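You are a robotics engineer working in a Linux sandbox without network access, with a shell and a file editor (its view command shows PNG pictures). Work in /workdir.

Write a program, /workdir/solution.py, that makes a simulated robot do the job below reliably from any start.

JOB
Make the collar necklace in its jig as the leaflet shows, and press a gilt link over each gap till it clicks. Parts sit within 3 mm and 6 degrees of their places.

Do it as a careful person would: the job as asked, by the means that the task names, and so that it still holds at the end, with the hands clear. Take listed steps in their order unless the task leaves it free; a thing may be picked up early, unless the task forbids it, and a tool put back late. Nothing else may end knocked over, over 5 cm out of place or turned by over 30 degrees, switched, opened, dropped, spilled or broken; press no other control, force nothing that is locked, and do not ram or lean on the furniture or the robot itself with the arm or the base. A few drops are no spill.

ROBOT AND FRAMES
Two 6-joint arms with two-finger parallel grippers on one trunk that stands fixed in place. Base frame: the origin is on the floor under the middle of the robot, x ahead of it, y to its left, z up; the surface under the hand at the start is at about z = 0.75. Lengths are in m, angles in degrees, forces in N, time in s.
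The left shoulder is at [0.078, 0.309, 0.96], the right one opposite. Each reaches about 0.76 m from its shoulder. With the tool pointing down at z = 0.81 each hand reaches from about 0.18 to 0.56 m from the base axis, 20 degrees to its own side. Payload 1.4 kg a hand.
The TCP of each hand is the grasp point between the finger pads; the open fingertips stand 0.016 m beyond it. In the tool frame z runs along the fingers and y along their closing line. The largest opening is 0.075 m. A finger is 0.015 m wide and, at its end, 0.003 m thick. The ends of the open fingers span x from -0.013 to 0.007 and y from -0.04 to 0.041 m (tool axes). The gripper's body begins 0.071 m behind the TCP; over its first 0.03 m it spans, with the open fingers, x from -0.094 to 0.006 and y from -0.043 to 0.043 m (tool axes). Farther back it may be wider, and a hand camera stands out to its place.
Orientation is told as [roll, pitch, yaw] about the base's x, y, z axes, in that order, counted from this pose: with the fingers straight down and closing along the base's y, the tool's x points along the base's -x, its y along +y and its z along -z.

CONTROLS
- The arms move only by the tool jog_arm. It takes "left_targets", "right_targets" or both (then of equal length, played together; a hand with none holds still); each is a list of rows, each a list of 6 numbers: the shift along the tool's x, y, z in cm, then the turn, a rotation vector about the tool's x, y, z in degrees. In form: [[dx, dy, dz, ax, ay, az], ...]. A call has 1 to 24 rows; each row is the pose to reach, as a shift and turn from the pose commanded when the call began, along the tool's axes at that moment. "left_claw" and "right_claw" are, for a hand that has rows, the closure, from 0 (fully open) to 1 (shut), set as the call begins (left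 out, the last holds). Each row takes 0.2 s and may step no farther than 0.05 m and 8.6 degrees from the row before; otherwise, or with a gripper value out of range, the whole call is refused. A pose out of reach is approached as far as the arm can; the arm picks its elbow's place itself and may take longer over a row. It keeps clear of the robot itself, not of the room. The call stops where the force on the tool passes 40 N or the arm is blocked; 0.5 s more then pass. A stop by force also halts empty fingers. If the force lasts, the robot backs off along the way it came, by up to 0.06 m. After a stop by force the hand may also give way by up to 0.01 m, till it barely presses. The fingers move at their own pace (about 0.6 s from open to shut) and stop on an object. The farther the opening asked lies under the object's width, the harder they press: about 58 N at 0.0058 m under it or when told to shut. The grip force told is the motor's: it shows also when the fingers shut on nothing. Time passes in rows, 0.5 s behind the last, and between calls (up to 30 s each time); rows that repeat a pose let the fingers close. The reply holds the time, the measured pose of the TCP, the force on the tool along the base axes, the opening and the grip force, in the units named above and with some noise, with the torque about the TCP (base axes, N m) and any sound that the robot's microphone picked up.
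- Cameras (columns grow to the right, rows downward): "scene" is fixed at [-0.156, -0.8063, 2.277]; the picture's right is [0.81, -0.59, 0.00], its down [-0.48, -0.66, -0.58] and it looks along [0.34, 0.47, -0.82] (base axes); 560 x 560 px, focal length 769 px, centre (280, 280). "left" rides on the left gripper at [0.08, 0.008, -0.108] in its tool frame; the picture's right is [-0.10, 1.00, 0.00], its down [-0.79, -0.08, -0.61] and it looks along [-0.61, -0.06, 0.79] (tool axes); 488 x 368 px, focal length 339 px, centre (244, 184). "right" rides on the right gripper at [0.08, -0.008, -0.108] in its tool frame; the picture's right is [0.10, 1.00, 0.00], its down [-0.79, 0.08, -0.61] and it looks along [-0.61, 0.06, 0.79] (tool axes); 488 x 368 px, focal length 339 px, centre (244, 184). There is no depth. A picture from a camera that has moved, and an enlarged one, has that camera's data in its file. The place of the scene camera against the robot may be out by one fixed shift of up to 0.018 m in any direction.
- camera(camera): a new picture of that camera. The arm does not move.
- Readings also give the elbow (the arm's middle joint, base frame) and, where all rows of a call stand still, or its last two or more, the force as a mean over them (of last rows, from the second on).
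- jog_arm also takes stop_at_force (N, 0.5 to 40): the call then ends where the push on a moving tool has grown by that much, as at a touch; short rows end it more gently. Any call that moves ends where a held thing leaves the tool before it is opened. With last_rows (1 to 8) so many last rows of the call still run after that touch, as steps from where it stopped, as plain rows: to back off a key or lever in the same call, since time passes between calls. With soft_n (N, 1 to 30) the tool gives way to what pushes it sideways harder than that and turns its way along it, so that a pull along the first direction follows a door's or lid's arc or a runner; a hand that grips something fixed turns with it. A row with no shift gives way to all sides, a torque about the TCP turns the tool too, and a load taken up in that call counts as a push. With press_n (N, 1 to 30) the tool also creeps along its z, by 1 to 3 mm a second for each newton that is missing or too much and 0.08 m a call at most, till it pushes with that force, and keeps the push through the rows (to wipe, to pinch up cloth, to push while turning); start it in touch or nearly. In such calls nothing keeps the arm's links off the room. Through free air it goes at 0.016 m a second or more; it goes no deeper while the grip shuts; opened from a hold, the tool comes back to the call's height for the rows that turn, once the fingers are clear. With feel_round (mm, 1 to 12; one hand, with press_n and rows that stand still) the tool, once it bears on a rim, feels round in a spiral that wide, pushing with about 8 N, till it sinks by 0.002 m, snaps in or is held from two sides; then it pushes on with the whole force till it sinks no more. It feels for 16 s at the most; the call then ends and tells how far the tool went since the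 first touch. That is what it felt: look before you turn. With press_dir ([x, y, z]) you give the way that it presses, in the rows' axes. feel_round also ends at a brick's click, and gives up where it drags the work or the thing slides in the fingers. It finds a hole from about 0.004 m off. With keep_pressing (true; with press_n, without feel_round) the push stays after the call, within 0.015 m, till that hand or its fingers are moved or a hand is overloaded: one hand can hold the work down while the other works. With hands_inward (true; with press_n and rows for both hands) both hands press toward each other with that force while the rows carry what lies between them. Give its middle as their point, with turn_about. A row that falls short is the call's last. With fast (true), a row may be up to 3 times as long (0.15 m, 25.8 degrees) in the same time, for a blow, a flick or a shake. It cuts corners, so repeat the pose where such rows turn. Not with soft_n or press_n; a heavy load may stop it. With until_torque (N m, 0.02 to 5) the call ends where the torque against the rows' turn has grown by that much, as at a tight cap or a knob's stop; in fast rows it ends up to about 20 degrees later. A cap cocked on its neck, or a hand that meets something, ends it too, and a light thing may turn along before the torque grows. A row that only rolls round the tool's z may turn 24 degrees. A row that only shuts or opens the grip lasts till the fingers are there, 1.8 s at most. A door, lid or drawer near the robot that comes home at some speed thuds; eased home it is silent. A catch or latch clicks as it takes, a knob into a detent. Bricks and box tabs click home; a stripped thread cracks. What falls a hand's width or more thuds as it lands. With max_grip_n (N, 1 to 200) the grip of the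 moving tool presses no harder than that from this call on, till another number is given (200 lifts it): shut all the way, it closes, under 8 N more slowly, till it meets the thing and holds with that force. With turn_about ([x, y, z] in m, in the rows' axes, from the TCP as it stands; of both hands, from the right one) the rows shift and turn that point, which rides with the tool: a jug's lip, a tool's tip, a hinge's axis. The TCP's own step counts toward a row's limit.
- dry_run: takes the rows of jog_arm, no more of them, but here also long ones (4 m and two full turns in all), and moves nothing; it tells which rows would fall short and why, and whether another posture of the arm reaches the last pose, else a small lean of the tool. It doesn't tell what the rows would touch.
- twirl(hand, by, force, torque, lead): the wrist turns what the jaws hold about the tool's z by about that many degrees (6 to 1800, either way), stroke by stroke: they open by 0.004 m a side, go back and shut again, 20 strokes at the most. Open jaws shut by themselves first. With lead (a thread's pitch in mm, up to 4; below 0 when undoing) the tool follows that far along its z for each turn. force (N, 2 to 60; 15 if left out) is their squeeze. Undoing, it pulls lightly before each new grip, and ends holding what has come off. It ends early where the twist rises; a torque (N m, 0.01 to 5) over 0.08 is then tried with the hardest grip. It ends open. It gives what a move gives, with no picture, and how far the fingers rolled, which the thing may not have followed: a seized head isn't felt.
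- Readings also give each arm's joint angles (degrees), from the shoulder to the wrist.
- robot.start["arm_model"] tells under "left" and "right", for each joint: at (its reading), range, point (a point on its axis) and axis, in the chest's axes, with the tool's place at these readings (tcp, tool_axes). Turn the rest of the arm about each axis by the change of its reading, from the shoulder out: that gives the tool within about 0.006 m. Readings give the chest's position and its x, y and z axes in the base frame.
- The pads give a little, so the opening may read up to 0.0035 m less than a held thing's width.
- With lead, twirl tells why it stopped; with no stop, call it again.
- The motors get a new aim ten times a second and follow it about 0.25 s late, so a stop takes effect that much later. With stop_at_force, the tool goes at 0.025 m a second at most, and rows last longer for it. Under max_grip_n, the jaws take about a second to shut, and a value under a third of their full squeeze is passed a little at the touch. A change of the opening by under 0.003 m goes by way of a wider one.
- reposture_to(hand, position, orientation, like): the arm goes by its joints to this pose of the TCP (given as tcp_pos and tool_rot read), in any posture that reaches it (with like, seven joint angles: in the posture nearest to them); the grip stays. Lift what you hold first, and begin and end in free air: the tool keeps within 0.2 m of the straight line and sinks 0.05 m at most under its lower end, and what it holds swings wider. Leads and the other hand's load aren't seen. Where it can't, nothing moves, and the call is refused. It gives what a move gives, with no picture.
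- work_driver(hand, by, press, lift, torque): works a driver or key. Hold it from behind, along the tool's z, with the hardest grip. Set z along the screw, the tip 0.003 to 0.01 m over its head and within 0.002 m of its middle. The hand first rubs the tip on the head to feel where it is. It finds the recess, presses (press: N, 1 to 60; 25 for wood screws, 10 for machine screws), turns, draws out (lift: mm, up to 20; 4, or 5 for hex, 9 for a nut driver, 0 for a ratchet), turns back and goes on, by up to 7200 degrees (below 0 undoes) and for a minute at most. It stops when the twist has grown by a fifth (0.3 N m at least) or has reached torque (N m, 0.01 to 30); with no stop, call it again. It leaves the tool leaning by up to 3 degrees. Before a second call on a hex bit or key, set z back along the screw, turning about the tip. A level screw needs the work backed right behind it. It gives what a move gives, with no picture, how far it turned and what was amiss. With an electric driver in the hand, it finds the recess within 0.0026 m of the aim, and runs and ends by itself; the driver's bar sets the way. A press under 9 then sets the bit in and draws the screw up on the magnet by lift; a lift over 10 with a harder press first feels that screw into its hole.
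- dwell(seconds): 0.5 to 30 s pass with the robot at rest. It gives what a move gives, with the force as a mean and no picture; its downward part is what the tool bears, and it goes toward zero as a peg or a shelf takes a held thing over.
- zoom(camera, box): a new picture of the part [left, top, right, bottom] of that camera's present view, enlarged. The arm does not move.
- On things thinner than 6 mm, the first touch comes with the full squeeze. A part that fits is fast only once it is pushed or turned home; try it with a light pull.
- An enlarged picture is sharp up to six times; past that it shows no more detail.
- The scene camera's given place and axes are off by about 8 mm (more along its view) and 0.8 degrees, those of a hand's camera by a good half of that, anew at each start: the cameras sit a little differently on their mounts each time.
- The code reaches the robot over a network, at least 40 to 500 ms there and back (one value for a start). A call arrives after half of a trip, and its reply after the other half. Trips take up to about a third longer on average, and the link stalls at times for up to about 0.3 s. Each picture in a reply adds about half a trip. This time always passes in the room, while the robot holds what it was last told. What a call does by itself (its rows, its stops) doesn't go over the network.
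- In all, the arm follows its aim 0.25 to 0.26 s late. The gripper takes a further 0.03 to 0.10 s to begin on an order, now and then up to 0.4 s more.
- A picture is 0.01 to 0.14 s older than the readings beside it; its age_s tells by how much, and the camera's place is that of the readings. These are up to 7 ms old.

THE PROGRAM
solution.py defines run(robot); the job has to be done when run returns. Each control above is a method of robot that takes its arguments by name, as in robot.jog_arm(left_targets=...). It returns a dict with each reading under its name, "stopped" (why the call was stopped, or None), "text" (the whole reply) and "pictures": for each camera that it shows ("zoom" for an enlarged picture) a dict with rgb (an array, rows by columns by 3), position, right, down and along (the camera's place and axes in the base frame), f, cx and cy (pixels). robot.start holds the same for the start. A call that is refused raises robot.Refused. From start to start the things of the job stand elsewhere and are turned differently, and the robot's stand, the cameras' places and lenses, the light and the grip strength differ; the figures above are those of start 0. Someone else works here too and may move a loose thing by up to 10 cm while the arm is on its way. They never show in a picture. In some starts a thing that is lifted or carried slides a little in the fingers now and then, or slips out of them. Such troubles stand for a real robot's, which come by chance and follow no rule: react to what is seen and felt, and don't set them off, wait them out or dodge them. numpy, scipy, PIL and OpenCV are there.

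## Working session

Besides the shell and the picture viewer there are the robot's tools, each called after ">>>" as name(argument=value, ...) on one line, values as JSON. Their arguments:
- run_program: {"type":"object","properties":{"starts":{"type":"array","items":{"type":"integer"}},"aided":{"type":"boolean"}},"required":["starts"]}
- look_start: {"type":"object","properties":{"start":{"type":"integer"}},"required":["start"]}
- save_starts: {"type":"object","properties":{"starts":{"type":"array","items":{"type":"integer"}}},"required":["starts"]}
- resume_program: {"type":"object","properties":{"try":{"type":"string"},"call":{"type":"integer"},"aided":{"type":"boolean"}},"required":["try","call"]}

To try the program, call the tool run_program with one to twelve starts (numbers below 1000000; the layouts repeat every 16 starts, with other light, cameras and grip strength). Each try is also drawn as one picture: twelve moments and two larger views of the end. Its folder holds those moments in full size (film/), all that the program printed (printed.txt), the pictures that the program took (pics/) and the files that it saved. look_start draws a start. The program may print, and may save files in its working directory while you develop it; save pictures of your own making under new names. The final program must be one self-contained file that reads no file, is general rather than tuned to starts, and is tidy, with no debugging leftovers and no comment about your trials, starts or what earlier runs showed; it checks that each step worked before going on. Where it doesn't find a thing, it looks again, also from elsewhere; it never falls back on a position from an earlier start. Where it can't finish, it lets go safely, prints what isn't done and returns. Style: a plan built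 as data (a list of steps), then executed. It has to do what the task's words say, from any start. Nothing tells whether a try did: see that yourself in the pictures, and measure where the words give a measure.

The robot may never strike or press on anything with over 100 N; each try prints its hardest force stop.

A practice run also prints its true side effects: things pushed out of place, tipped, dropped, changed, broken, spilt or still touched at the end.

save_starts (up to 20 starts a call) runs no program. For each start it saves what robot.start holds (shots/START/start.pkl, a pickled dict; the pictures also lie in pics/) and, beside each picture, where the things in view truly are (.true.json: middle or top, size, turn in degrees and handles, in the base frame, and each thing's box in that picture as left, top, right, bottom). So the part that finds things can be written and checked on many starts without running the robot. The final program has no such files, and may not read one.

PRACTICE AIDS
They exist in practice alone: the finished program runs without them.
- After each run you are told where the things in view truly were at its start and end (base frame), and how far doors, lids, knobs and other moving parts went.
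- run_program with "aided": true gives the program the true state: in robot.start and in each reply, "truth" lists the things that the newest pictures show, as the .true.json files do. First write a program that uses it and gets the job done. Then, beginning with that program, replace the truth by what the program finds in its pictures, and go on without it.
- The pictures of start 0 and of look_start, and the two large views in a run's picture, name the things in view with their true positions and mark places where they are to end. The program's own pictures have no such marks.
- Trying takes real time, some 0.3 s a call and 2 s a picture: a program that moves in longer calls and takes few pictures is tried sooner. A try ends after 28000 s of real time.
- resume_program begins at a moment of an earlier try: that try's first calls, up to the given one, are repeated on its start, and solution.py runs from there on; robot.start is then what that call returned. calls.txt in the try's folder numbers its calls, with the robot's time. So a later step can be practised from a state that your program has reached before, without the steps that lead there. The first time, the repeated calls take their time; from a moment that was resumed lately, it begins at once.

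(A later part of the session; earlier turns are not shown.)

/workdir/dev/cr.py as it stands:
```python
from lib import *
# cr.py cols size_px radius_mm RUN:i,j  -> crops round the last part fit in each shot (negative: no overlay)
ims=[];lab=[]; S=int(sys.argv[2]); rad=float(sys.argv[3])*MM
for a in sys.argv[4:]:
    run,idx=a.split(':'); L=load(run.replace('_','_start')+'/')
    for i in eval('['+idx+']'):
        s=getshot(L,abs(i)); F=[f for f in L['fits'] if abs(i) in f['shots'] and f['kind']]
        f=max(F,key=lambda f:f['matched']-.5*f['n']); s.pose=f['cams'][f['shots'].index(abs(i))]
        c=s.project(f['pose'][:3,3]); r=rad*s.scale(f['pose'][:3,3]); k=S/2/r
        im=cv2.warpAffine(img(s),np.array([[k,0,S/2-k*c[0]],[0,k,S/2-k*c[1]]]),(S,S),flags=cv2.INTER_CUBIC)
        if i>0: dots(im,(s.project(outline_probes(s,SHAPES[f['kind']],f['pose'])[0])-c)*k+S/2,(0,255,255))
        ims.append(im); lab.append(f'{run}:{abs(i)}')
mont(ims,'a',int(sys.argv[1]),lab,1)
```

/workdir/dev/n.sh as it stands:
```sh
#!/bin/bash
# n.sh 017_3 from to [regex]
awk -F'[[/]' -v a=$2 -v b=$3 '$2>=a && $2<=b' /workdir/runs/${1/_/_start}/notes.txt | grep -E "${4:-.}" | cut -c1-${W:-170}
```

View /workdir/runs/021_start34/film.png

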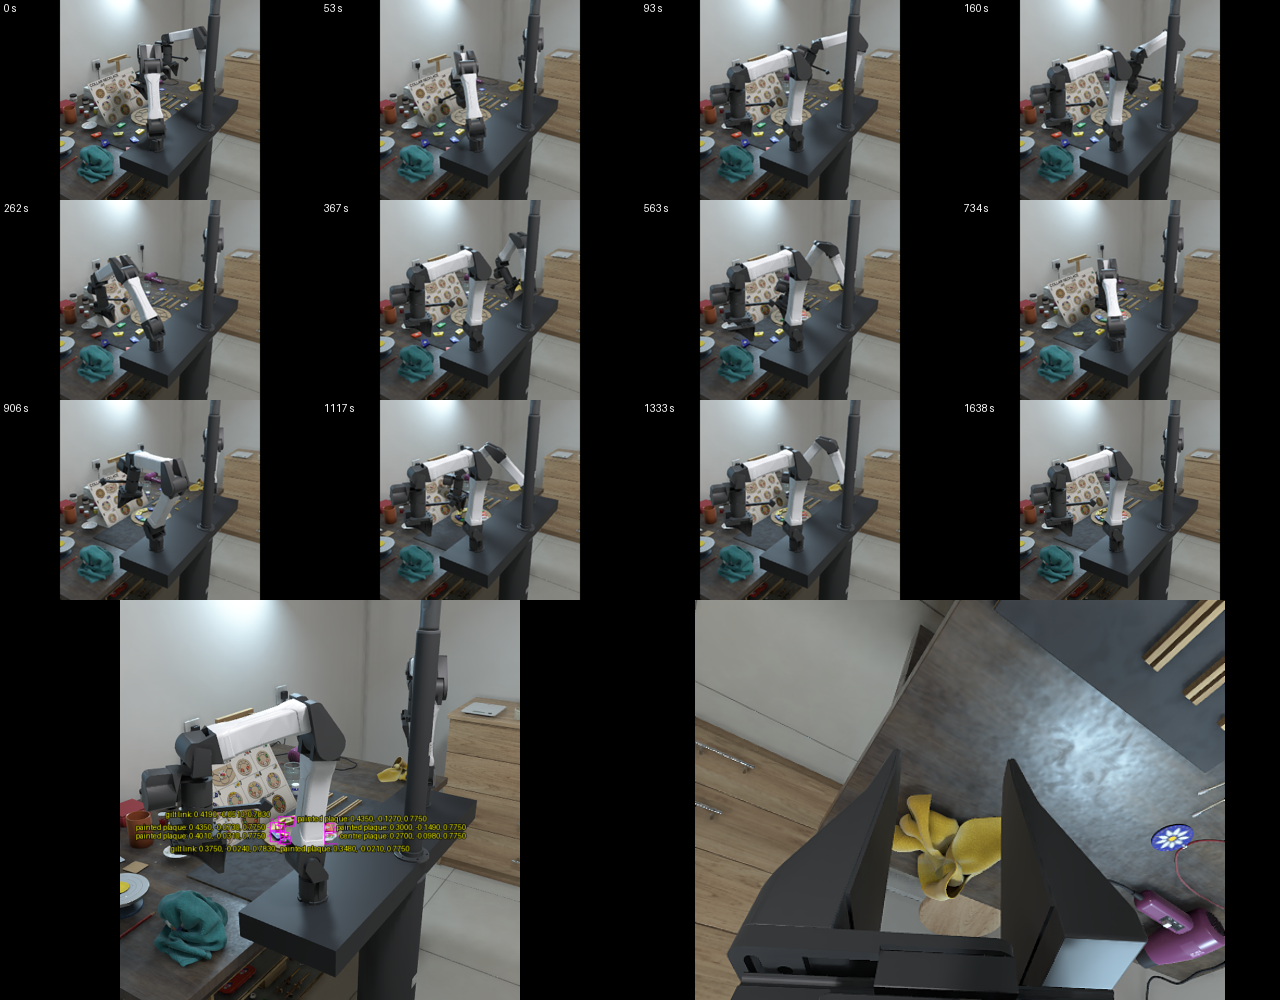

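```bash
cd /workdir/dev && cat restore.py t54.py; grep -n -B6 -A12 SETBACK ../runs/021_start42/notes.txt | cut -c1-170
```

```text
def restore(blob, robot=None):
    s = pickle.loads(blob); job = Job.__new__(Job); arms = []
    for d in s['arms']:
        a = Arm.__new__(Arm); a.robot_place = None; a.pops = 0; a.__dict__.update(d); a.errors = Errors(*a.errors); a.robot = robot; arms.append(a)
    init = Arm.__init__; Arm.__init__ = lambda *a: None; Job.__init__(job, robot or type('R',(),{'Refused':KeyError})); Arm.__init__ = init
    job.left, job.right = job.arms = tuple(arms); job.parts = []
    for d in s['parts']:
        p = Part(d['kind'], d['pose']); p.__dict__.update(d); job.parts.append(p)
    job.active = {a.name: a for a in arms}.get(s['active'])
    job.ground = Relief.of_bench(arms[1].base @ inv(arms[1].told_base) if arms[1].robot_place is None else arms[1].robot_place)
    job.__dict__.update({k: v for k, v in s['rest'].items() if k != 'penalties'})
    return job
from t13 import *
rng=np.random.default_rng(int(sys.argv[1]))
def job(s):
    b=bench(s); j=Job.__new__(Job); j.__dict__.update(b.__dict__); j.penalties={k:np.zeros((2,len(g.tip))) for k,g in GRASPS.items()}; j.parts=[Part(k,seat_of(k,a),a) for a,k in POCKETS.items()]; return j
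describe=lambda m:''
import lib; lib.describe=describe
def rand(j,way):
    while 1:
        x,y=rng.uniform(-.195,.19),rng.uniform(-.46,-.08); p=Part('link',shift(x,y)@turn(Z,rng.uniform(0,7))@lying('link',*way)); h=j.ground.height(np.vstack(p.solids),2)
        if np.ptp(h)==0 and h[0]<.76 and not(x>.12 and y>-.205): p.pose=shift(z=h[0])@p.pose; return p
if __name__=='__main__':
  for s in eval(sys.argv[2]):
    j=job(s); rel=j.relief()
    for way in ((0,0),(90,0),(180,0),(0,90)):
        C=Counter();bad=[]
        for n in range(100):
            p=rand(j,way)
            for sk in (0,15,-15,30,-30,45,-45,99):
                if sk==99: bad.append((p.place[:2]/MM).round().tolist()); break
                c=np.array([access_costs(a,GRASPS['link'],yawed(p.pose,sk*DEG)[None],rel,8*MM)[0] for a in j.arms])+np.where((GRASPS['link'].width>.018)&(sk!=0),np.inf,0)
                if np.isfinite(c.min()): break
            C[abs(sk)]+=1
        print(JS[s],way,dict(C),bad[:6])
231-[494/142] pressed [ 4.5 1. -1.7 0.1 -1.6 -0.4]
232-[495/142] pressed [ 9. 2.3 -3.7 0.2 -3.3 -1.1]
233-[502/144] jig [ 1.8 1.4 -0.1 0.1 -0. -0.2] 339 387
234-[502/144] jig [ 2. 0.5 -0.5 -0. -0.1 0.1] 287 350
235-[502/144] SEAT [ 2.4 0.7 4.8 2.8 10.2 -7.3] share 0.57/118 at [ 76.6 -2.4 790.1] tilt 11 err [-1.1 -0.7 -0.9] yaw -0.5 truetilt 16
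236-[506/146] examine link [ 76. 0. 785.] share 0.69/132 at [ 79.1 -1.2 789.5] tilt 165 err [ 0.9 -1.2 6.4] yaw -39.3 truetilt 16
237:[506/146] SETBACK join link 0 the part does not sit in its place 
238-[506/146] MOVE link 0 from [ 79. -1. 790.] up -0.97 cost 19.0 right g679 w29+8 p-44>23 via [-100. -260. 765.] up -0.37
239-[509/147] hover [-2.1 -0.6 0.3 0. -0. -2.2] share 0.66/76 at [ 77. -1.8 789.8] tilt 165 err [-1.3 -1.8 6.7] yaw -41.4 truetilt 16
240-[514/147] at grasp [ 0.6 0.2 0.8 0.1 -0.1 -0. ]
241-[515/147] gripped 28.1 [ 1. 0. 1.6 -0. -0.2 -0.1]
242-[517/148] hold [ 0.8 0.1 0.8 0.6 16.3 -0.8] share 0.60/67 at [ 75.2 -7.7 818.6] tilt 160 err [ 0.1 -1.8 6.3] yaw -39.4 truetilt 13
243-[519/149] hold [-0. -0. -0.1 0.2 0.8 -0.4] share 0.55/67 at [ -99.6 -257.6 796.3] tilt 95 err [-1.4 -5.5 1.7] yaw -10.8 truetilt 66
244-[528/151] examine link [-100. -260. 765.] share 0.94/154 at [ -99.5 -265.5 763.3] tilt 90 err [-0.6 0.5 -0.7] yaw -0.1 truetilt 90
245-[528/151] MOVE link 0 from [-148. -313. 770.] up 1.00 cost 6.4 right g535 w29+14 p-5>-5 via [ -30. -305. 776.] up 1.00
246-[531/152] hover [-0.5 0.9 -0.5 -0. 0. 1. ] share 0.95/67 at [-148.2 -312.3 769.8] tilt 0 err [-49.2 -50.3 1.8] yaw -11.1 truetilt 90
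247-[533/152] at grasp [ 0.4 0.3 0.3 0. -0.1 0.1]
248-[534/152] gripped 28.2 [-0.4 0.1 0. -0. -0. 0. ]
249-[536/153] hold [-0.3 -0. -0.4 -0.1 0.3 0.2] share 0.99/46 at [-149.8 -312. 802.3] tilt 0 err [-50.8 -50. 34.3] yaw -11.3 truetilt 90
--
355-[800/213] down [ 0.9 -0.1 3.5 0.1 -0.2 -0.1]
356-[801/213] REPLY None ['heard: snap'] [-1.8, -2.1, 11.9]
357-[801/213] pressed [ 0.5 1. -5.5 0.3 -0.4 -0. ]
358-[804/213] STEP join link -160 cpu 250
359-[804/213] MOVE link -160 from [ -30. -181. 772.] up -1.00 cost 18.2 right g684 w29+14 p-40>28 via [-135. -210. 765.] up -0.37
360-[807/214] hover [-2.8 -0.5 -0.4 0. -0. -1.3] share 0.55/74 at [ -32.6 -181.1 771.3] tilt 180 err [-2.6 -1.1 7.3] yaw -38.4 truetilt 0
361:[807/214] SETBACK join link -160 the part is no longer where it was 
362-[813/217] spots link [[54, -29, -175], [19, 58, -29], [12, 94, -21], [8, 86, -51]]
363-[817/219] examine link [ -30. -176. 768.] share 0.91/134 at [ -30.8 -179.8 771.1] tilt 168 err [-1.6 0.2 7. ] yaw -39.4 truetilt 0
364-[817/219] MOVE link -160 from [ -31. -180. 771.] up -0.98 cost 23.1 right g387 w29+14 p13>25 via [-135. -210. 762.] up -1.00
365-[820/220] hover [-0.5 -0.4 0.9 0. 0. 0. ] share 0.95/58 at [ -31.3 -180.1 772. ] tilt 168 err [-2.1 -0.2 7.9] yaw -39.3 truetilt 0
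366-[823/220] at grasp [-0.5 0.3 0.5 -0.1 -0. -0. ]
367-[824/220] gripped 28.3 [-1. 0. 0.3 -0.2 0.1 -0.1]
368-[826/221] hold [ 0.4 -0. -0.5 -0. 1.2 0.1] share 1.00/35 at [ -30.6 -180.8 802.5] tilt 170 err [-2.3 -0.9 8.5] yaw -39.4 truetilt 0
369-[828/222] hold [ 0.4 0. 0.4 -0.1 -0.1 0.2] share 1.00/36 at [-136.2 -210.2 794.4] tilt 180 err [-0.2 -0.1 8.4] yaw -39.5 truetilt 11
370-[838/224] examine link [-135. -210. 762.] share 0.95/151 at [-134.6 -222.6 763.3] tilt 90 err [-0.5 0.4 -0.7] yaw 0.1 truetilt 90
371-[838/224] MOVE link -160 from [-135. -223. 763.] up 0.00 cost 9.1 right g466 w29+14 p15>-55 via [ 33. -185. 775.] up 0.94
372-[841/225] hover [-0.2 -0.5 -0.9 -0.1 0. -0.8] share 0.85/76 at [-134.8 -223. 762.4] tilt 90 err [-0.7 -0.1 -1.6] yaw -0.6 truetilt 90
373-[843/225] at grasp [-0.5 -0.4 0.1 -0.1 0.2 -0.2]
```

```bash
cd /workdir/dev && W=150 ./n.sh 021_42 478 496; python3 cr.py 4 300 30 021_42:217,218,219,220,-217,-218,-219,-220; python3 t46.py 021 | tail -90 | cut -c1-150
```

```text
[480/140] hover [-1.2 -0.8 0.3 0. -0. -0.1] share 0.89/77 at [ 165.9 -218.6 762.2] tilt 0 err [-0.1 -0.6 0.2] yaw 0.2 truetilt 0
[483/140] at grasp [-0.3 0. -0.4 -0. 0. -0.2]
[484/140] gripped 27.9 [-0.5 0.2 -0.8 0. 0.1 -0.1]
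[486/141] hold [-1.1 0. 3.7 -0. 5.3 0.1] share 0.89/56 at [ 167. -216.3 789.1] tilt 6 err [ 1.7 1.5 -1.8] yaw 1.3 truetilt 1
[489/142] hold [-0.1 0. 0.3 -0.1 1.2 0.1] share 0.92/56 at [ 75.2 -0.6 816.1] tilt 1 err [ 2.1 -0.6 -2.9] yaw 0.9 truetilt 5
[489/142] jig [-0.4 -0.4 -0.9 -0.1 -0.3 0. ] 240 259
[491/142] over [ 0.1 0.5 0.3 0.4 -0. 0.1]
[492/142] down [ 0.2 -0.4 6.1 0.1 -0.1 -0.1]
[493/142] push [-0.5 -0.8 -0.4 0.1 0. -0.1]
[494/142] pressed [ 4.5 1. -1.7 0.1 -1.6 -0.4]
[495/142] pressed [ 9. 2.3 -3.7 0.2 -3.3 -1.1]
021_0 160 r w29 -20 1 [0.6 0.9 0.9] [-0.3 -0.3 -0.7] [-0.5 -0.6 3.7] [0.6 -0.1 -3.5] OK
021_0 120 r w29 -25 1 [0. -0.3 0.9] [-0.6 -0.6 -1. ] [-0.4 -0.8 1. ] [0.1 0.4 -1.9] OK
021_0 80 r w29 -35 1 [1.8 1.5 -0.1] [0.4 -0.4 -0.8] [2.7 -0.3 8.3] [2. -0.2 2.6]
021_0 80 r w29 -35 2 [1.1 1.9 -0.2] [0.1 0.1 -1. ] [0.1 -0.3 3.6] [0.2 0.5 -2.8] OK
021_0 40 r w29 -35 1 [-17.7 50.7 -30.4] [0.3 0.7 0.5] [2.4 0. 7.6] [0.5 -0.6 1.2]
021_0 40 r w29 -35 2 [-15. 49.9 -26.4] [-0.4 0.5 -1.1] [-0. 0.3 3. ] [1. -0.2 -3.8] OK
021_0 0 r w29 -35 1 [1.3 -0. 0.2] [-0.2 0. -1. ] [1.9 0.2 7.6] [0.7 0.3 1.8]
021_0 0 r w29 -35 2 [0.3 0.3 -0.3] [0.7 0.3 -0. ] [1.6 -1.1 8.1] [-0.4 -1.3 -4.3] [1.4 -1.6 -1.4] OK
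021_0 -40 r w29 -35 1 [-0. 0. 0.2] [-0.3 0.7 -0.2] [0.7 1. 4.6] [-0.6 1.2 -4.7]
021_0 -80 r w29 -20 1 [49.8 2.3 -29.8] [0.5 -0.2 -0.2] [0.4 0. 3.6] [-0.5 -0.1 -3.7] OK
021_0 -120 r w29 -15 1 [-1.3 0.7 1.2] [-0.6 0.5 -0.6] [0.7 0.3 3.3] [0. 0. -3.3] OK
021_0 -160 r w29 -15 1 [0.2 1.2 0.7] [-0.2 0.1 -0. ] [0.5 -0.2 4.8] [-0.7 -0.3 -3.4] [1.4 -0.1 -2.4] OK
021_1 160 r w29 -20 1 [-146.6 -192. -49. ] [-0.2 -0.5 -0.1] [-0.1 -0.8 4.6] [-1.4 -0.5 -2.5] [0.9 -0.3 -3.3] OK
021_1 120 r w29 -15 1 [1.2 0.5 0.5] [-0.5 -0.3 0.1] [1.6 -0.2 8.3] [1.3 0. 2.3]
021_1 120 r w29 -15 2 [0.8 0.9 -0.1] [-0.2 0.4 -1. ] [0.1 0.9 4.1] [-0.5 1. -3. ] [1. 0.2 -2.3] OK
021_1 80 r w29 -25 1 [1.1 -0.6 -0.4] [0.3 0.1 0.1] [2. 1. 8.5] [1.7 0.3 2.1]
021_1 80 r w29 -25 2 [1. 0.6 -0.4] [0.2 0.1 -0.8] [0.6 0.7 2.4] [1.1 0.4 -2.8] OK
021_1 40 r w29 -30 1 [0. -0.4 1.1] [0.5 0.3 -0.3] [-0.1 0.3 4. ] [-1.2 -0.3 -4.3] [2. -0.2 -2.4] OK
021_1 0 r w12 -30 1 [-0.4 -1.5 0.9] [-0.4 0. -0. ] [-0. 0.1 2. ] [1.1 1.1 -2.2] OK
021_1 -40 r w29 -25 1 [-0.1 -1. -0.3] [-0.8 0.2 -1. ] [0.1 -0.2 2.7] [0.5 -0.9 -2.2] OK
021_1 -80 r w29 -15 1 [0.8 -0.4 1.1] [-0.5 -0.1 -0.2] [-0.2 -0.3 3.3] [0.4 0. -4. ] OK
021_1 -120 r w29 -15 1 [0.4 -0.6 1.3] [-0.1 0.7 0.4] [0.6 1. 4. ] [-0.8 0.9 -3. ] [1.1 -0.1 -3.7] OK
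021_1 -160 r w29 -20 1 [6.8 -50.3 -29.4] [-0.1 0.6 -0.3] [0. 0. 3.7] [0.6 -0.3 -4.1] OK
021_2 160 r w29 -10 1 [0.1 1.1 1.4] [-0.1 0.1 0.2] [-0.3 0.4 3.3] [0.6 0. -4. ] OK
021_2 120 r w29 -20 1 [0.2 0.4 0.2] [-0.3 -0.3 -0.8] [0.7 0.6 4.3] [-0.8 0.4 -3.1] [1.3 -0.1 -3. ] OK
021_2 80 r w29 -20 1 [-0.9 -0. 1.4] [0. -0.3 -0.7] [0.6 0. 3.6] [0.9 -0.1 -4.3] OK
021_2 40 r w29 -25 1 [-1.3 0.7 1.3] [-0.1 0.1 -0.5] [1.1 -0.2 4.1] [-0.6 0.4 -2.3] [1.4 -0.2 -4.6] OK
021_2 0 r w29 -10 1 [4.8 51.3 -31.3] [-0. 0.1 -0.1] [2. -0.5 6.3] [-0.8 -0.2 -3.4] [0.8 -0.1 -3.7] OK
021_2 -40 r w29 -20 1 [-0.8 0.9 0.1] [-0.1 0.1 -0.4] [1.9 0.4 7.9] [1. 0.2 2.1]
021_2 -40 r w29 -20 2 [0.1 0.3 0. ] [0.1 0.2 -0.5] [0.7 -0.2 4.2] [-0.8 0.4 -3.2] [1. -0.4 -3.1] OK
021_2 -80 r w29 -20 1 [-1.5 -0.1 1. ] [-0.8 -0. -0.3] [0.4 0.7 5.3] [-0.9 0.6 -1.2] [0.6 0.3 -5.4] OK
021_2 -120 r w29 -20 1 [41. -29.5 -29. ] [0.6 -0.2 -0.5] [0.4 0.4 2.7] [1.1 0.4 -4.5] OK
021_3 160 r w29 -25 1 [-0.4 -0.3 0.4] [0.1 0.1 0.8] [0.2 -0.6 3.9] [-0.2 -0.5 -3.8] OK
021_3 120 l w29 -15 1 [-9.5 -50.3 -29.2] [-0.4 0.3 0.8] [0.4 0.2 4.4] [-1.4 0. -4.1] [0.9 0.3 -2.4] OK
021_3 80 r w29 -40 1 [0.9 0.8 -0.2] [-0.2 -0.1 -0.5] [0.4 -0.2 4.3] [-0.9 -0.7 -3.8]
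021_3 40 r w29 -40 1 [-0. -0.4 0.1] [-0.2 -0.5 -0.1] [-0.2 0.4 2.9] [0.9 0. -3.2] OK
021_3 0 r w29 -40 1 [0.2 0.3 0. ] [-0.2 -0.4 -0.2] [2.6 -0.9 8.2] [-1.5 -0.4 -4.4] [1.4 -1.2 -2.3] OK
021_3 -40 r w12 -40 1 [0.8 0.6 -0.4] [-0.7 -0.3 0.4] [-0.2 -0.2 4.1] [-1.9 -0.2 -3.7] [2. 1.4 -2. ] OK
021_3 -80 r w29 -25 1 [0.4 0.7 0.1] [-0.1 -0. -0.7] [1.5 0.5 7.3] [-1.2 -0.3 -3.6] [0.9 0.9 -2.5] OK
021_3 -120 r w29 -20 1 [0.1 0.5 0.7] [-0.2 -0.2 0.8] [0.4 -0.5 4. ] [-0.8 -0.9 -3.8] [1.8 0.1 -1.8] OK
021_3 -160 r w29 -25 1 [5.9 -51.3 -29.7] [0.2 -0. 0.5] [0.2 0.4 3.5] [0.5 -0.4 -3.5] OK
021_6 160 r w29 -15 1 [0.4 -1.1 -0. ] [0.1 -0.4 -0.2] [-0.2 0.4 3.3] [0.2 0.4 -3.1] OK
021_6 120 r w29 -20 1 [-48.1 -1.2 -30.6] [-0.5 0.2 0.4] [0.9 0.1 4.8] [-1. -0.3 -3.7] [1. 0.5 -2.7] OK
021_6 80 r w29 -25 1 [0.6 -1. -0.3] [0.1 -0.1 0.6] [-0.6 -0.1 2.1]
021_6 40 r w29 -25 1 [-0.1 -0.2 0.5] [0.1 0.1 -0.9] [-0.5 0. 2. ] [1.1 0. -2.6] OK
021_6 0 r w29 -25 1 [-0.1 -0.3 1.8] [-0.3 0.5 -0.6] [1.2 -0.1 5.3] [-0.2 0.2 -3.4] [1.5 -0.2 -3.3] OK
021_6 -40 r w29 -20 1 [0.8 -1. 0.6] [-0.4 0.5 0.3] [0.1 0.7 2.3] [0.2 -0.5 -2.5] OK
021_6 -80 l w29 -30 1 [15. 52.9 -31.2] [0.1 -0.2 0.5] [-0.1 -0.2 4.3] [-1.3 0.2 -3.6] [1.8 -0.4 -2.9] OK
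021_6 -120 r w29 -20 1 [0.2 -0.6 1. ] [0.5 -0.1 0.7] [0.1 0.2 2.7] [0.5 0.2 -3.3] OK
021_6 -160 r w29 -15 1 [0.5 -0.2 1.3] [0.3 0.3 -0.9] [1.1 0.5 6.7] [-1. -0.3 -2.5] [1.3 0. -4.3] OK
021_7 160 r w29 -20 1 [-1.3 -0.2 0.6] [0.3 0.5 0.2] [1.8 -0.4 7.8] [1.6 -0.8 1.8]
021_7 160 r w29 -20 2 [-0.7 0.2 0.2] [0.1 0.3 -0. ] [1.5 0.3 7.2] [0.9 -0.1 1.5]
021_7 160 r w29 -20 3 [-0.5 0.3 0.2] [-0.1 0.4 0.4] [-1.4 0.4 1.9] [-0. 0.5 -2.5] OK
021_7 120 r w29 -25 1 [-0.9 1. 0.2] [0. 0. 0.7] [0.2 -0.1 2.1] [0.2 0.2 -1.8] OK
021_7 80 r w29 -35 1 [-47.5 24.8 -31.2] [0.2 0.3 -0.9] [2.2 1.2 7.9] [0.1 0.9 1.8]
021_7 80 r w29 -35 2 [-44.7 24.3 -26.5] [-0.4 -0.4 -0.5] [0.1 -0.6 2.8] [1.5 2.7 -3.3] OK
021_7 40 r w29 -35 1 [1.2 1. -0.8] [0.1 -0.3 0.3] [2.7 -0.1 8.3] [0.8 -0.4 2. ]
021_7 40 r w29 -35 2 [1.7 0.4 -0.5] [-0.2 -0.3 0.1] [0.3 -0.6 2. ] [0.2 0.1 -2.4] OK
021_7 0 r w29 -35 1 [-0.1 0.5 0.8] [-0.4 -0.3 0.5] [0. -0.4 4.5] [-1.2 -0.1 -4.1] [1.7 -0.5 -2.4] OK
021_7 -40 r w29 -35 1 [0.2 0.1 0.5] [-0.5 -0.4 -0.1] [-0.7 -0.1 2.9] [0.7 -2.1 -3. ] OK
021_7 -80 r w29 -20 1 [-0.3 -1.6 1.4] [0.3 -0.2 0.5] [0. 0.4 5.2] [-0.4 0.5 -4.2] [0.5 0.1 -3.1] OK
021_7 -120 r w29 -25 1 [-0.5 -1.3 1.4] [0.3 -0. 0.3] [-0.4 0.9 2.8] [1.2 0.3 -3.6] OK
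021_7 -160 r w29 -20 1 [26.3 44.4 -29.1] [0.2 0.3 -0.5] [1.6 0.2 4.1] [-0.1 0.4 -2.3] [1.2 -0.5 -5.1] OK
021_10 160 r w29 -10 1 [-0.6 0.6 1.2] [-0.6 0.1 -0.9] [0.5 -0.1 3.5] [0.1 -0.1 -2.4] OK
021_10 120 r w29 -20 1 [-0.6 -0.9 1.2] [-0.3 0.2 -0.4] [-0.5 0.6 2.9] [0.9 -0.4 -4.6] OK
021_10 80 r w29 -25 1 [-40.2 30.6 -29.9] [0.3 0.1 0.9] [0.4 -0. 3.3] [1.1 1.1 -4.3] OK
021_10 40 r w29 -25 1 [0. 0.5 0.9] [0.6 -0.1 0.6] [0.2 -0.3 5.4] [-1. -0.7 -5.1]
021_10 0 r w29 -40 1 [-1.9 1.6 2.4] [0.4 0.4 0.3] [-0.1 -0.4 6.1] [-0.9 -0.4 -0.4] [4.3 -1.8 -1.7] OK
021_10 0 r w29 -25 1 [16.2 50.8 -31.4] [-0.1 -0. 0. ] [0.4 0.4 4.7] [-0.9 0.5 -4.3]
021_10 -40 r w29 -20 1 [0.9 -0.6 0.1] [-0.6 0.4 -0.1] [-0.7 0.4 3.2] [0.8 -0.4 -3.6] OK
021_10 -80 r w29 -20 1 [1.2 -1.7 1.5] [0.5 0.3 0.6] [-0.3 1.1 4.7] [-0.6 0.4 -2.6] [1.6 0.2 -5.3] OK
021_10 -120 r w29 -20 1 [-0.5 -0.8 1.9] [-0.7 -0.2 -0.7] [0.7 -0.6 3.5] [1. 0.5 -5.5] OK
021_10 -160 r w29 -20 1 [0.8 0.2 0.4] [0.3 0.1 -0.3] [0.5 -0.2 4.1] [-0.7 -0.4 -2. ] [1.3 -0.1 -4.8] OK
021_11 160 l w29 -15 1 [-1.4 -0.1 0.6] [-0.1 0.8 0.5] [0.2 0.7 3.3] [0. -0.7 -3.9] OK
021_11 120 r w12 -40 1 [-1.2 0.4 4.4] [0.4 0.4 -0.1] [1.9 0.6 6.4] [-1.7 0.7 -3.2] [3.6 -0.5 -3.7] OK
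021_11 80 r w29 -45 1 [1.6 0.2 0.7] [-1.1 -0.2 -0.5] [0.8 -1. 6.5] [-1.9 -1.1 -5.1] [2. 0.1 -2.2] OK
021_11 40 r w29 -45 1 [2.3 -0.4 0.2] [-0.6 -0. -0.1] [4.8 0.3 6.8] [0.9 -0.3 1.8]
021_11 40 r w29 -45 2 [2.2 -0.4 0.1] [0.7 -0.1 -0.4] [0.4 0.2 4.8] [-0.1 -0.2 -4.8]
021_11 0 r w29 -45 1 [15. 50.8 -30.8] [-0.2 0.1 -0.9] [1.6 0.5 7.6] [-1.6 0.8 -5.6]
021_11 -40 r w12 -40 1 [-2.8 -0.8 2.6] [0.1 -0.2 0.3] [1.3 0. 4.1] [0.5 -0.8 -2.8] [3.6 0.6 -3.7] OK
021_11 -80 r w29 -30 1 [2.2 -0.1 0.4] [-0.1 -0.5 -1. ] [0.5 0.2 2.8] [-0.3 0.5 -3.7] OK
021_11 -120 r w29 -20 1 [1.1 0.2 0.7] [-0.2 -0.7 -0.9] [-0.3 -0.3 3.3] [0.6 -0.2 -3.9] OK
021_11 -160 r w29 -60 1 [2.9 -51.3 -30.8] [-0.5 0.3 -0.1] [-0.7 -0.1 3.9] [3. -2.5 -5. ] OK
```

View /workdir/pics/a.png

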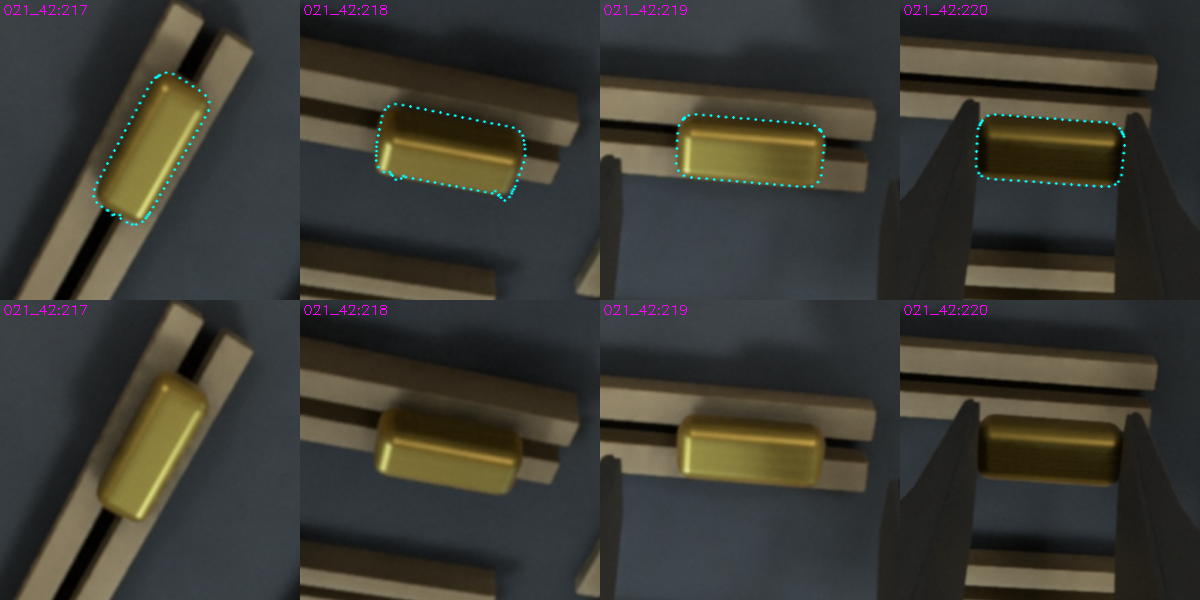

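```bash
cd /workdir/dev && cat t46.py; for s in 32 39; do grep -B7 -A1 "slid too far" ../runs/021_start$s/notes.txt | cut -c1-170; done; grep -B3 -A3 "no longer" ../runs/021_start3[25]/notes.txt | cut -c29-200
```

```text
from lib import *
import re
def vec(s): return np.array([float(x) for x in s.split()])
rows=[]
for d in sorted(sum((glob.glob(f'../runs/{r}_*') for r in sys.argv[1:]),[])):
    s=int(d.split('start')[1])%16; J=np.array(JS.get(s,(.461,0))); cur=None
    for l in open(d+'/notes.txt'):
        w=l.split()
        if len(w)<2: continue
        V=[vec(x) for x in re.findall(r'\[([-\d. ]+)\]',l)]
        if w[1]=='MOVE':
            cur=None
            if w[2]=='link' and 'final' in l:
                arm='left' if 'left' in l else 'right'; P=seat_of('link',int(w[3]))[:2,3]+J; r=unit(P-[.06,.3 if arm=='left' else -.3]); M=np.array([r,[-r[1],r[0]]])
                cur=dict(t=f"{d[8:11]}_{s} {w[3]:>4} {arm[0]} {w[-3][:3]} {w[-2].split('>')[1]}",k=0)
        elif cur:
            if w[1]=='hold': cur['err']=V[2] if len(V)>2 else np.full(3,np.nan)
            if w[1]=='jig': cur['jig']=V[0]
            if w[1]=='over':
                cur['k']+=1; e=cur['jig'][:3]+np.cross(cur['jig'][3:]*DEG,np.r_[P-J,0])/MM-cur['err']
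                rows.append([cur['t'],cur['k'],np.r_[M@e[:2],e[2]],np.r_[M@V[0][:2],V[0][2]]])
            if w[1] in('down','push'): rows[-1].append(np.r_[M@V[0][:2],V[0][2]])
            if w[1]=='pressed' and isinstance(rows[-1][-1],np.ndarray): rows[-1]+= [np.r_[M@V[0][:2],V[0][2]],'OK']
np.set_printoptions(precision=1)
for r in rows: print(*[re.sub(r'\[ ','[',re.sub(' +',' ',str(x))) for x in r])
[707/183] hold [-1.2 -0.1 -0.9 -0. -2. 0. ] share 0.91/48 at [-134.2 -209.2 796.8] tilt 114 err [-0.2 0.1 1.4] yaw 0.1 truetilt 112
[716/185] examine link [-135. -210. 765.] share 0.92/152 at [-134.8 -213.8 764.7] tilt 90 err [ 0.2 -1.8 0.7] yaw -0.1 truetilt 90
[716/185] MOVE link -160 from [-135. -214. 765.] up -0.00 cost 5.1 right g484 w29+14 p30>-60 final
[719/186] hover [-0.7 0.8 0.3 -0. 0. 0.8] share 0.80/65 at [-135.5 -213. 765. ] tilt 90 err [-0.4 -1. 1. ] yaw 0.7 truetilt 90
[721/186] at grasp [ 0.7 0.9 -0. 0.1 0. 0.1]
[722/186] gripped 28.0 [ 1. 1. -0. 0. -0.1 -0. ]
[724/187] hold [ 0.8 0. 0.1 -0.1 12.3 0. ] share 0.94/65 at [-135.1 -213.9 796.4] tilt 102 err [-0. -1.8 2.3] yaw -3.4 truetilt 90
[724/187] SETBACK join link -160 the part has slid too far in the fingers 
[727/188] hold [-0. 0.1 0.1 -0.1 -0. -0.1] share 0.93/65 at [-134.9 -213.7 796.2] tilt 102 err [ 0.1 -1.6 2. ] yaw -3.3 truetilt 90
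[678/189] MOVE link 0 from [ 101. -158. 773.] up 0.98 cost 5.5 right g786 w12+14 p-40>-50 final
[681/190] hover [-0. 0.7 -0.2 0. -0. -0.7] share 0.88/64 at [ 100.8 -157.5 772.4] tilt 12 err [-0. 0.5 0.5] yaw -0.1 truetilt 13
[684/190] at grasp [ 0.3 0. 0.5 0. -0.2 0. ]
[685/190] gripped 11.0 [ 0.9 0.8 2.4 0.3 -0.1 0.1]
[687/191] hold [ 1.8 0.4 0.2 -0.7 13.4 -0.7] share 0.93/62 at [ 100.1 -161.9 797.6] tilt 25 err [-2.4 -1.5 -1. ] yaw 1.4 truetilt 13
[690/192] hold [-0.1 0. 0. -0.9 -0. -0.2] share 0.96/66 at [ 75.4 -0.2 817.2] tilt 0 err [ 0.3 -2.2 -2.8] yaw 1.8 truetilt 13
[690/192] jig [ 1.2 -0.9 0.2 -0.1 -0.3 -0.4] 293 360
[690/192] SETBACK join link 0 the part has slid too far in the fingers 
[694/193] hold [ 0.1 0.1 -0.1 -0.7 -0.1 -0.5] share 0.96/65 at [ 96.8 -154.9 796.5] tilt 25 err [-2.7 -1.5 -1.1] yaw 1.8 truetilt 14
t-[616/161] STEP join link -120 cpu 101
t-[616/161] MOVE link -120 from [ 111. -235. 772.] up 1.00 cost 1.3 right g519 w29+14 p-25>-25 final
t-[619/162] hover [ 1.2 2.6 0.3 -0. -0. -0.4] share 0.21/68 at [ 112.1 -232.7 771.9] tilt 0 err [-6.9 -8.7 3.9] yaw 16.5 truetilt 90
t:[619/162] SETBACK join link -120 the part is no longer where it was 
t-[625/165] spots link [[51, 118, -223], [20, 56, 36], [17, 84, 50], [14, 90, -13], [14, 80, -43], [10, 58, -25]]
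t-[629/167] examine link [ 118. -224. 768.] share 0.90/153 at [ 121.6 -221.5 764.5] tilt 90 err [ 0.1 -0.7 0.5] yaw -0.9 truetilt 90
t-[629/167] MOVE link -120 from [ 122. -222. 764.] up -0.00 cost 16.2 right g421 w29+8 p-30>-30 via [-135. -210. 764.] up 0.00

t-[300/101] STEP lay green -100 cpu 70
t-[300/101] MOVE green -100 from [102. 203. 764.] up 1.00 cost 10.1 left g311 w59+14 p-50>-50 via [-135. 110. 763.] up 1.00
t-[303/102] hover [ 2.5 -0. 0.7 -0. 0. 0.8] share 0.01/183 at [104.3 203.2 765. ] tilt 0 err [18.3 45.2 2. ] yaw 5.5 truetilt 0
t:[303/102] SETBACK lay green -100 the part is no longer where it was 
t-[309/105] spots green [[51, 84, 164]]
t-[313/107] examine green [ 84. 164. 768.] share 0.98/329 at [ 86. 158. 763.8] tilt 0 err [-0. -0. 0.8] yaw 0.4 truetilt 0
t-[313/107] MOVE green -100 from [ 86. 158. 764.] up 1.00 cost 10.1 left g316 w59+14 p-40>-40 via [-135. 110. 763.] up 1.00
```

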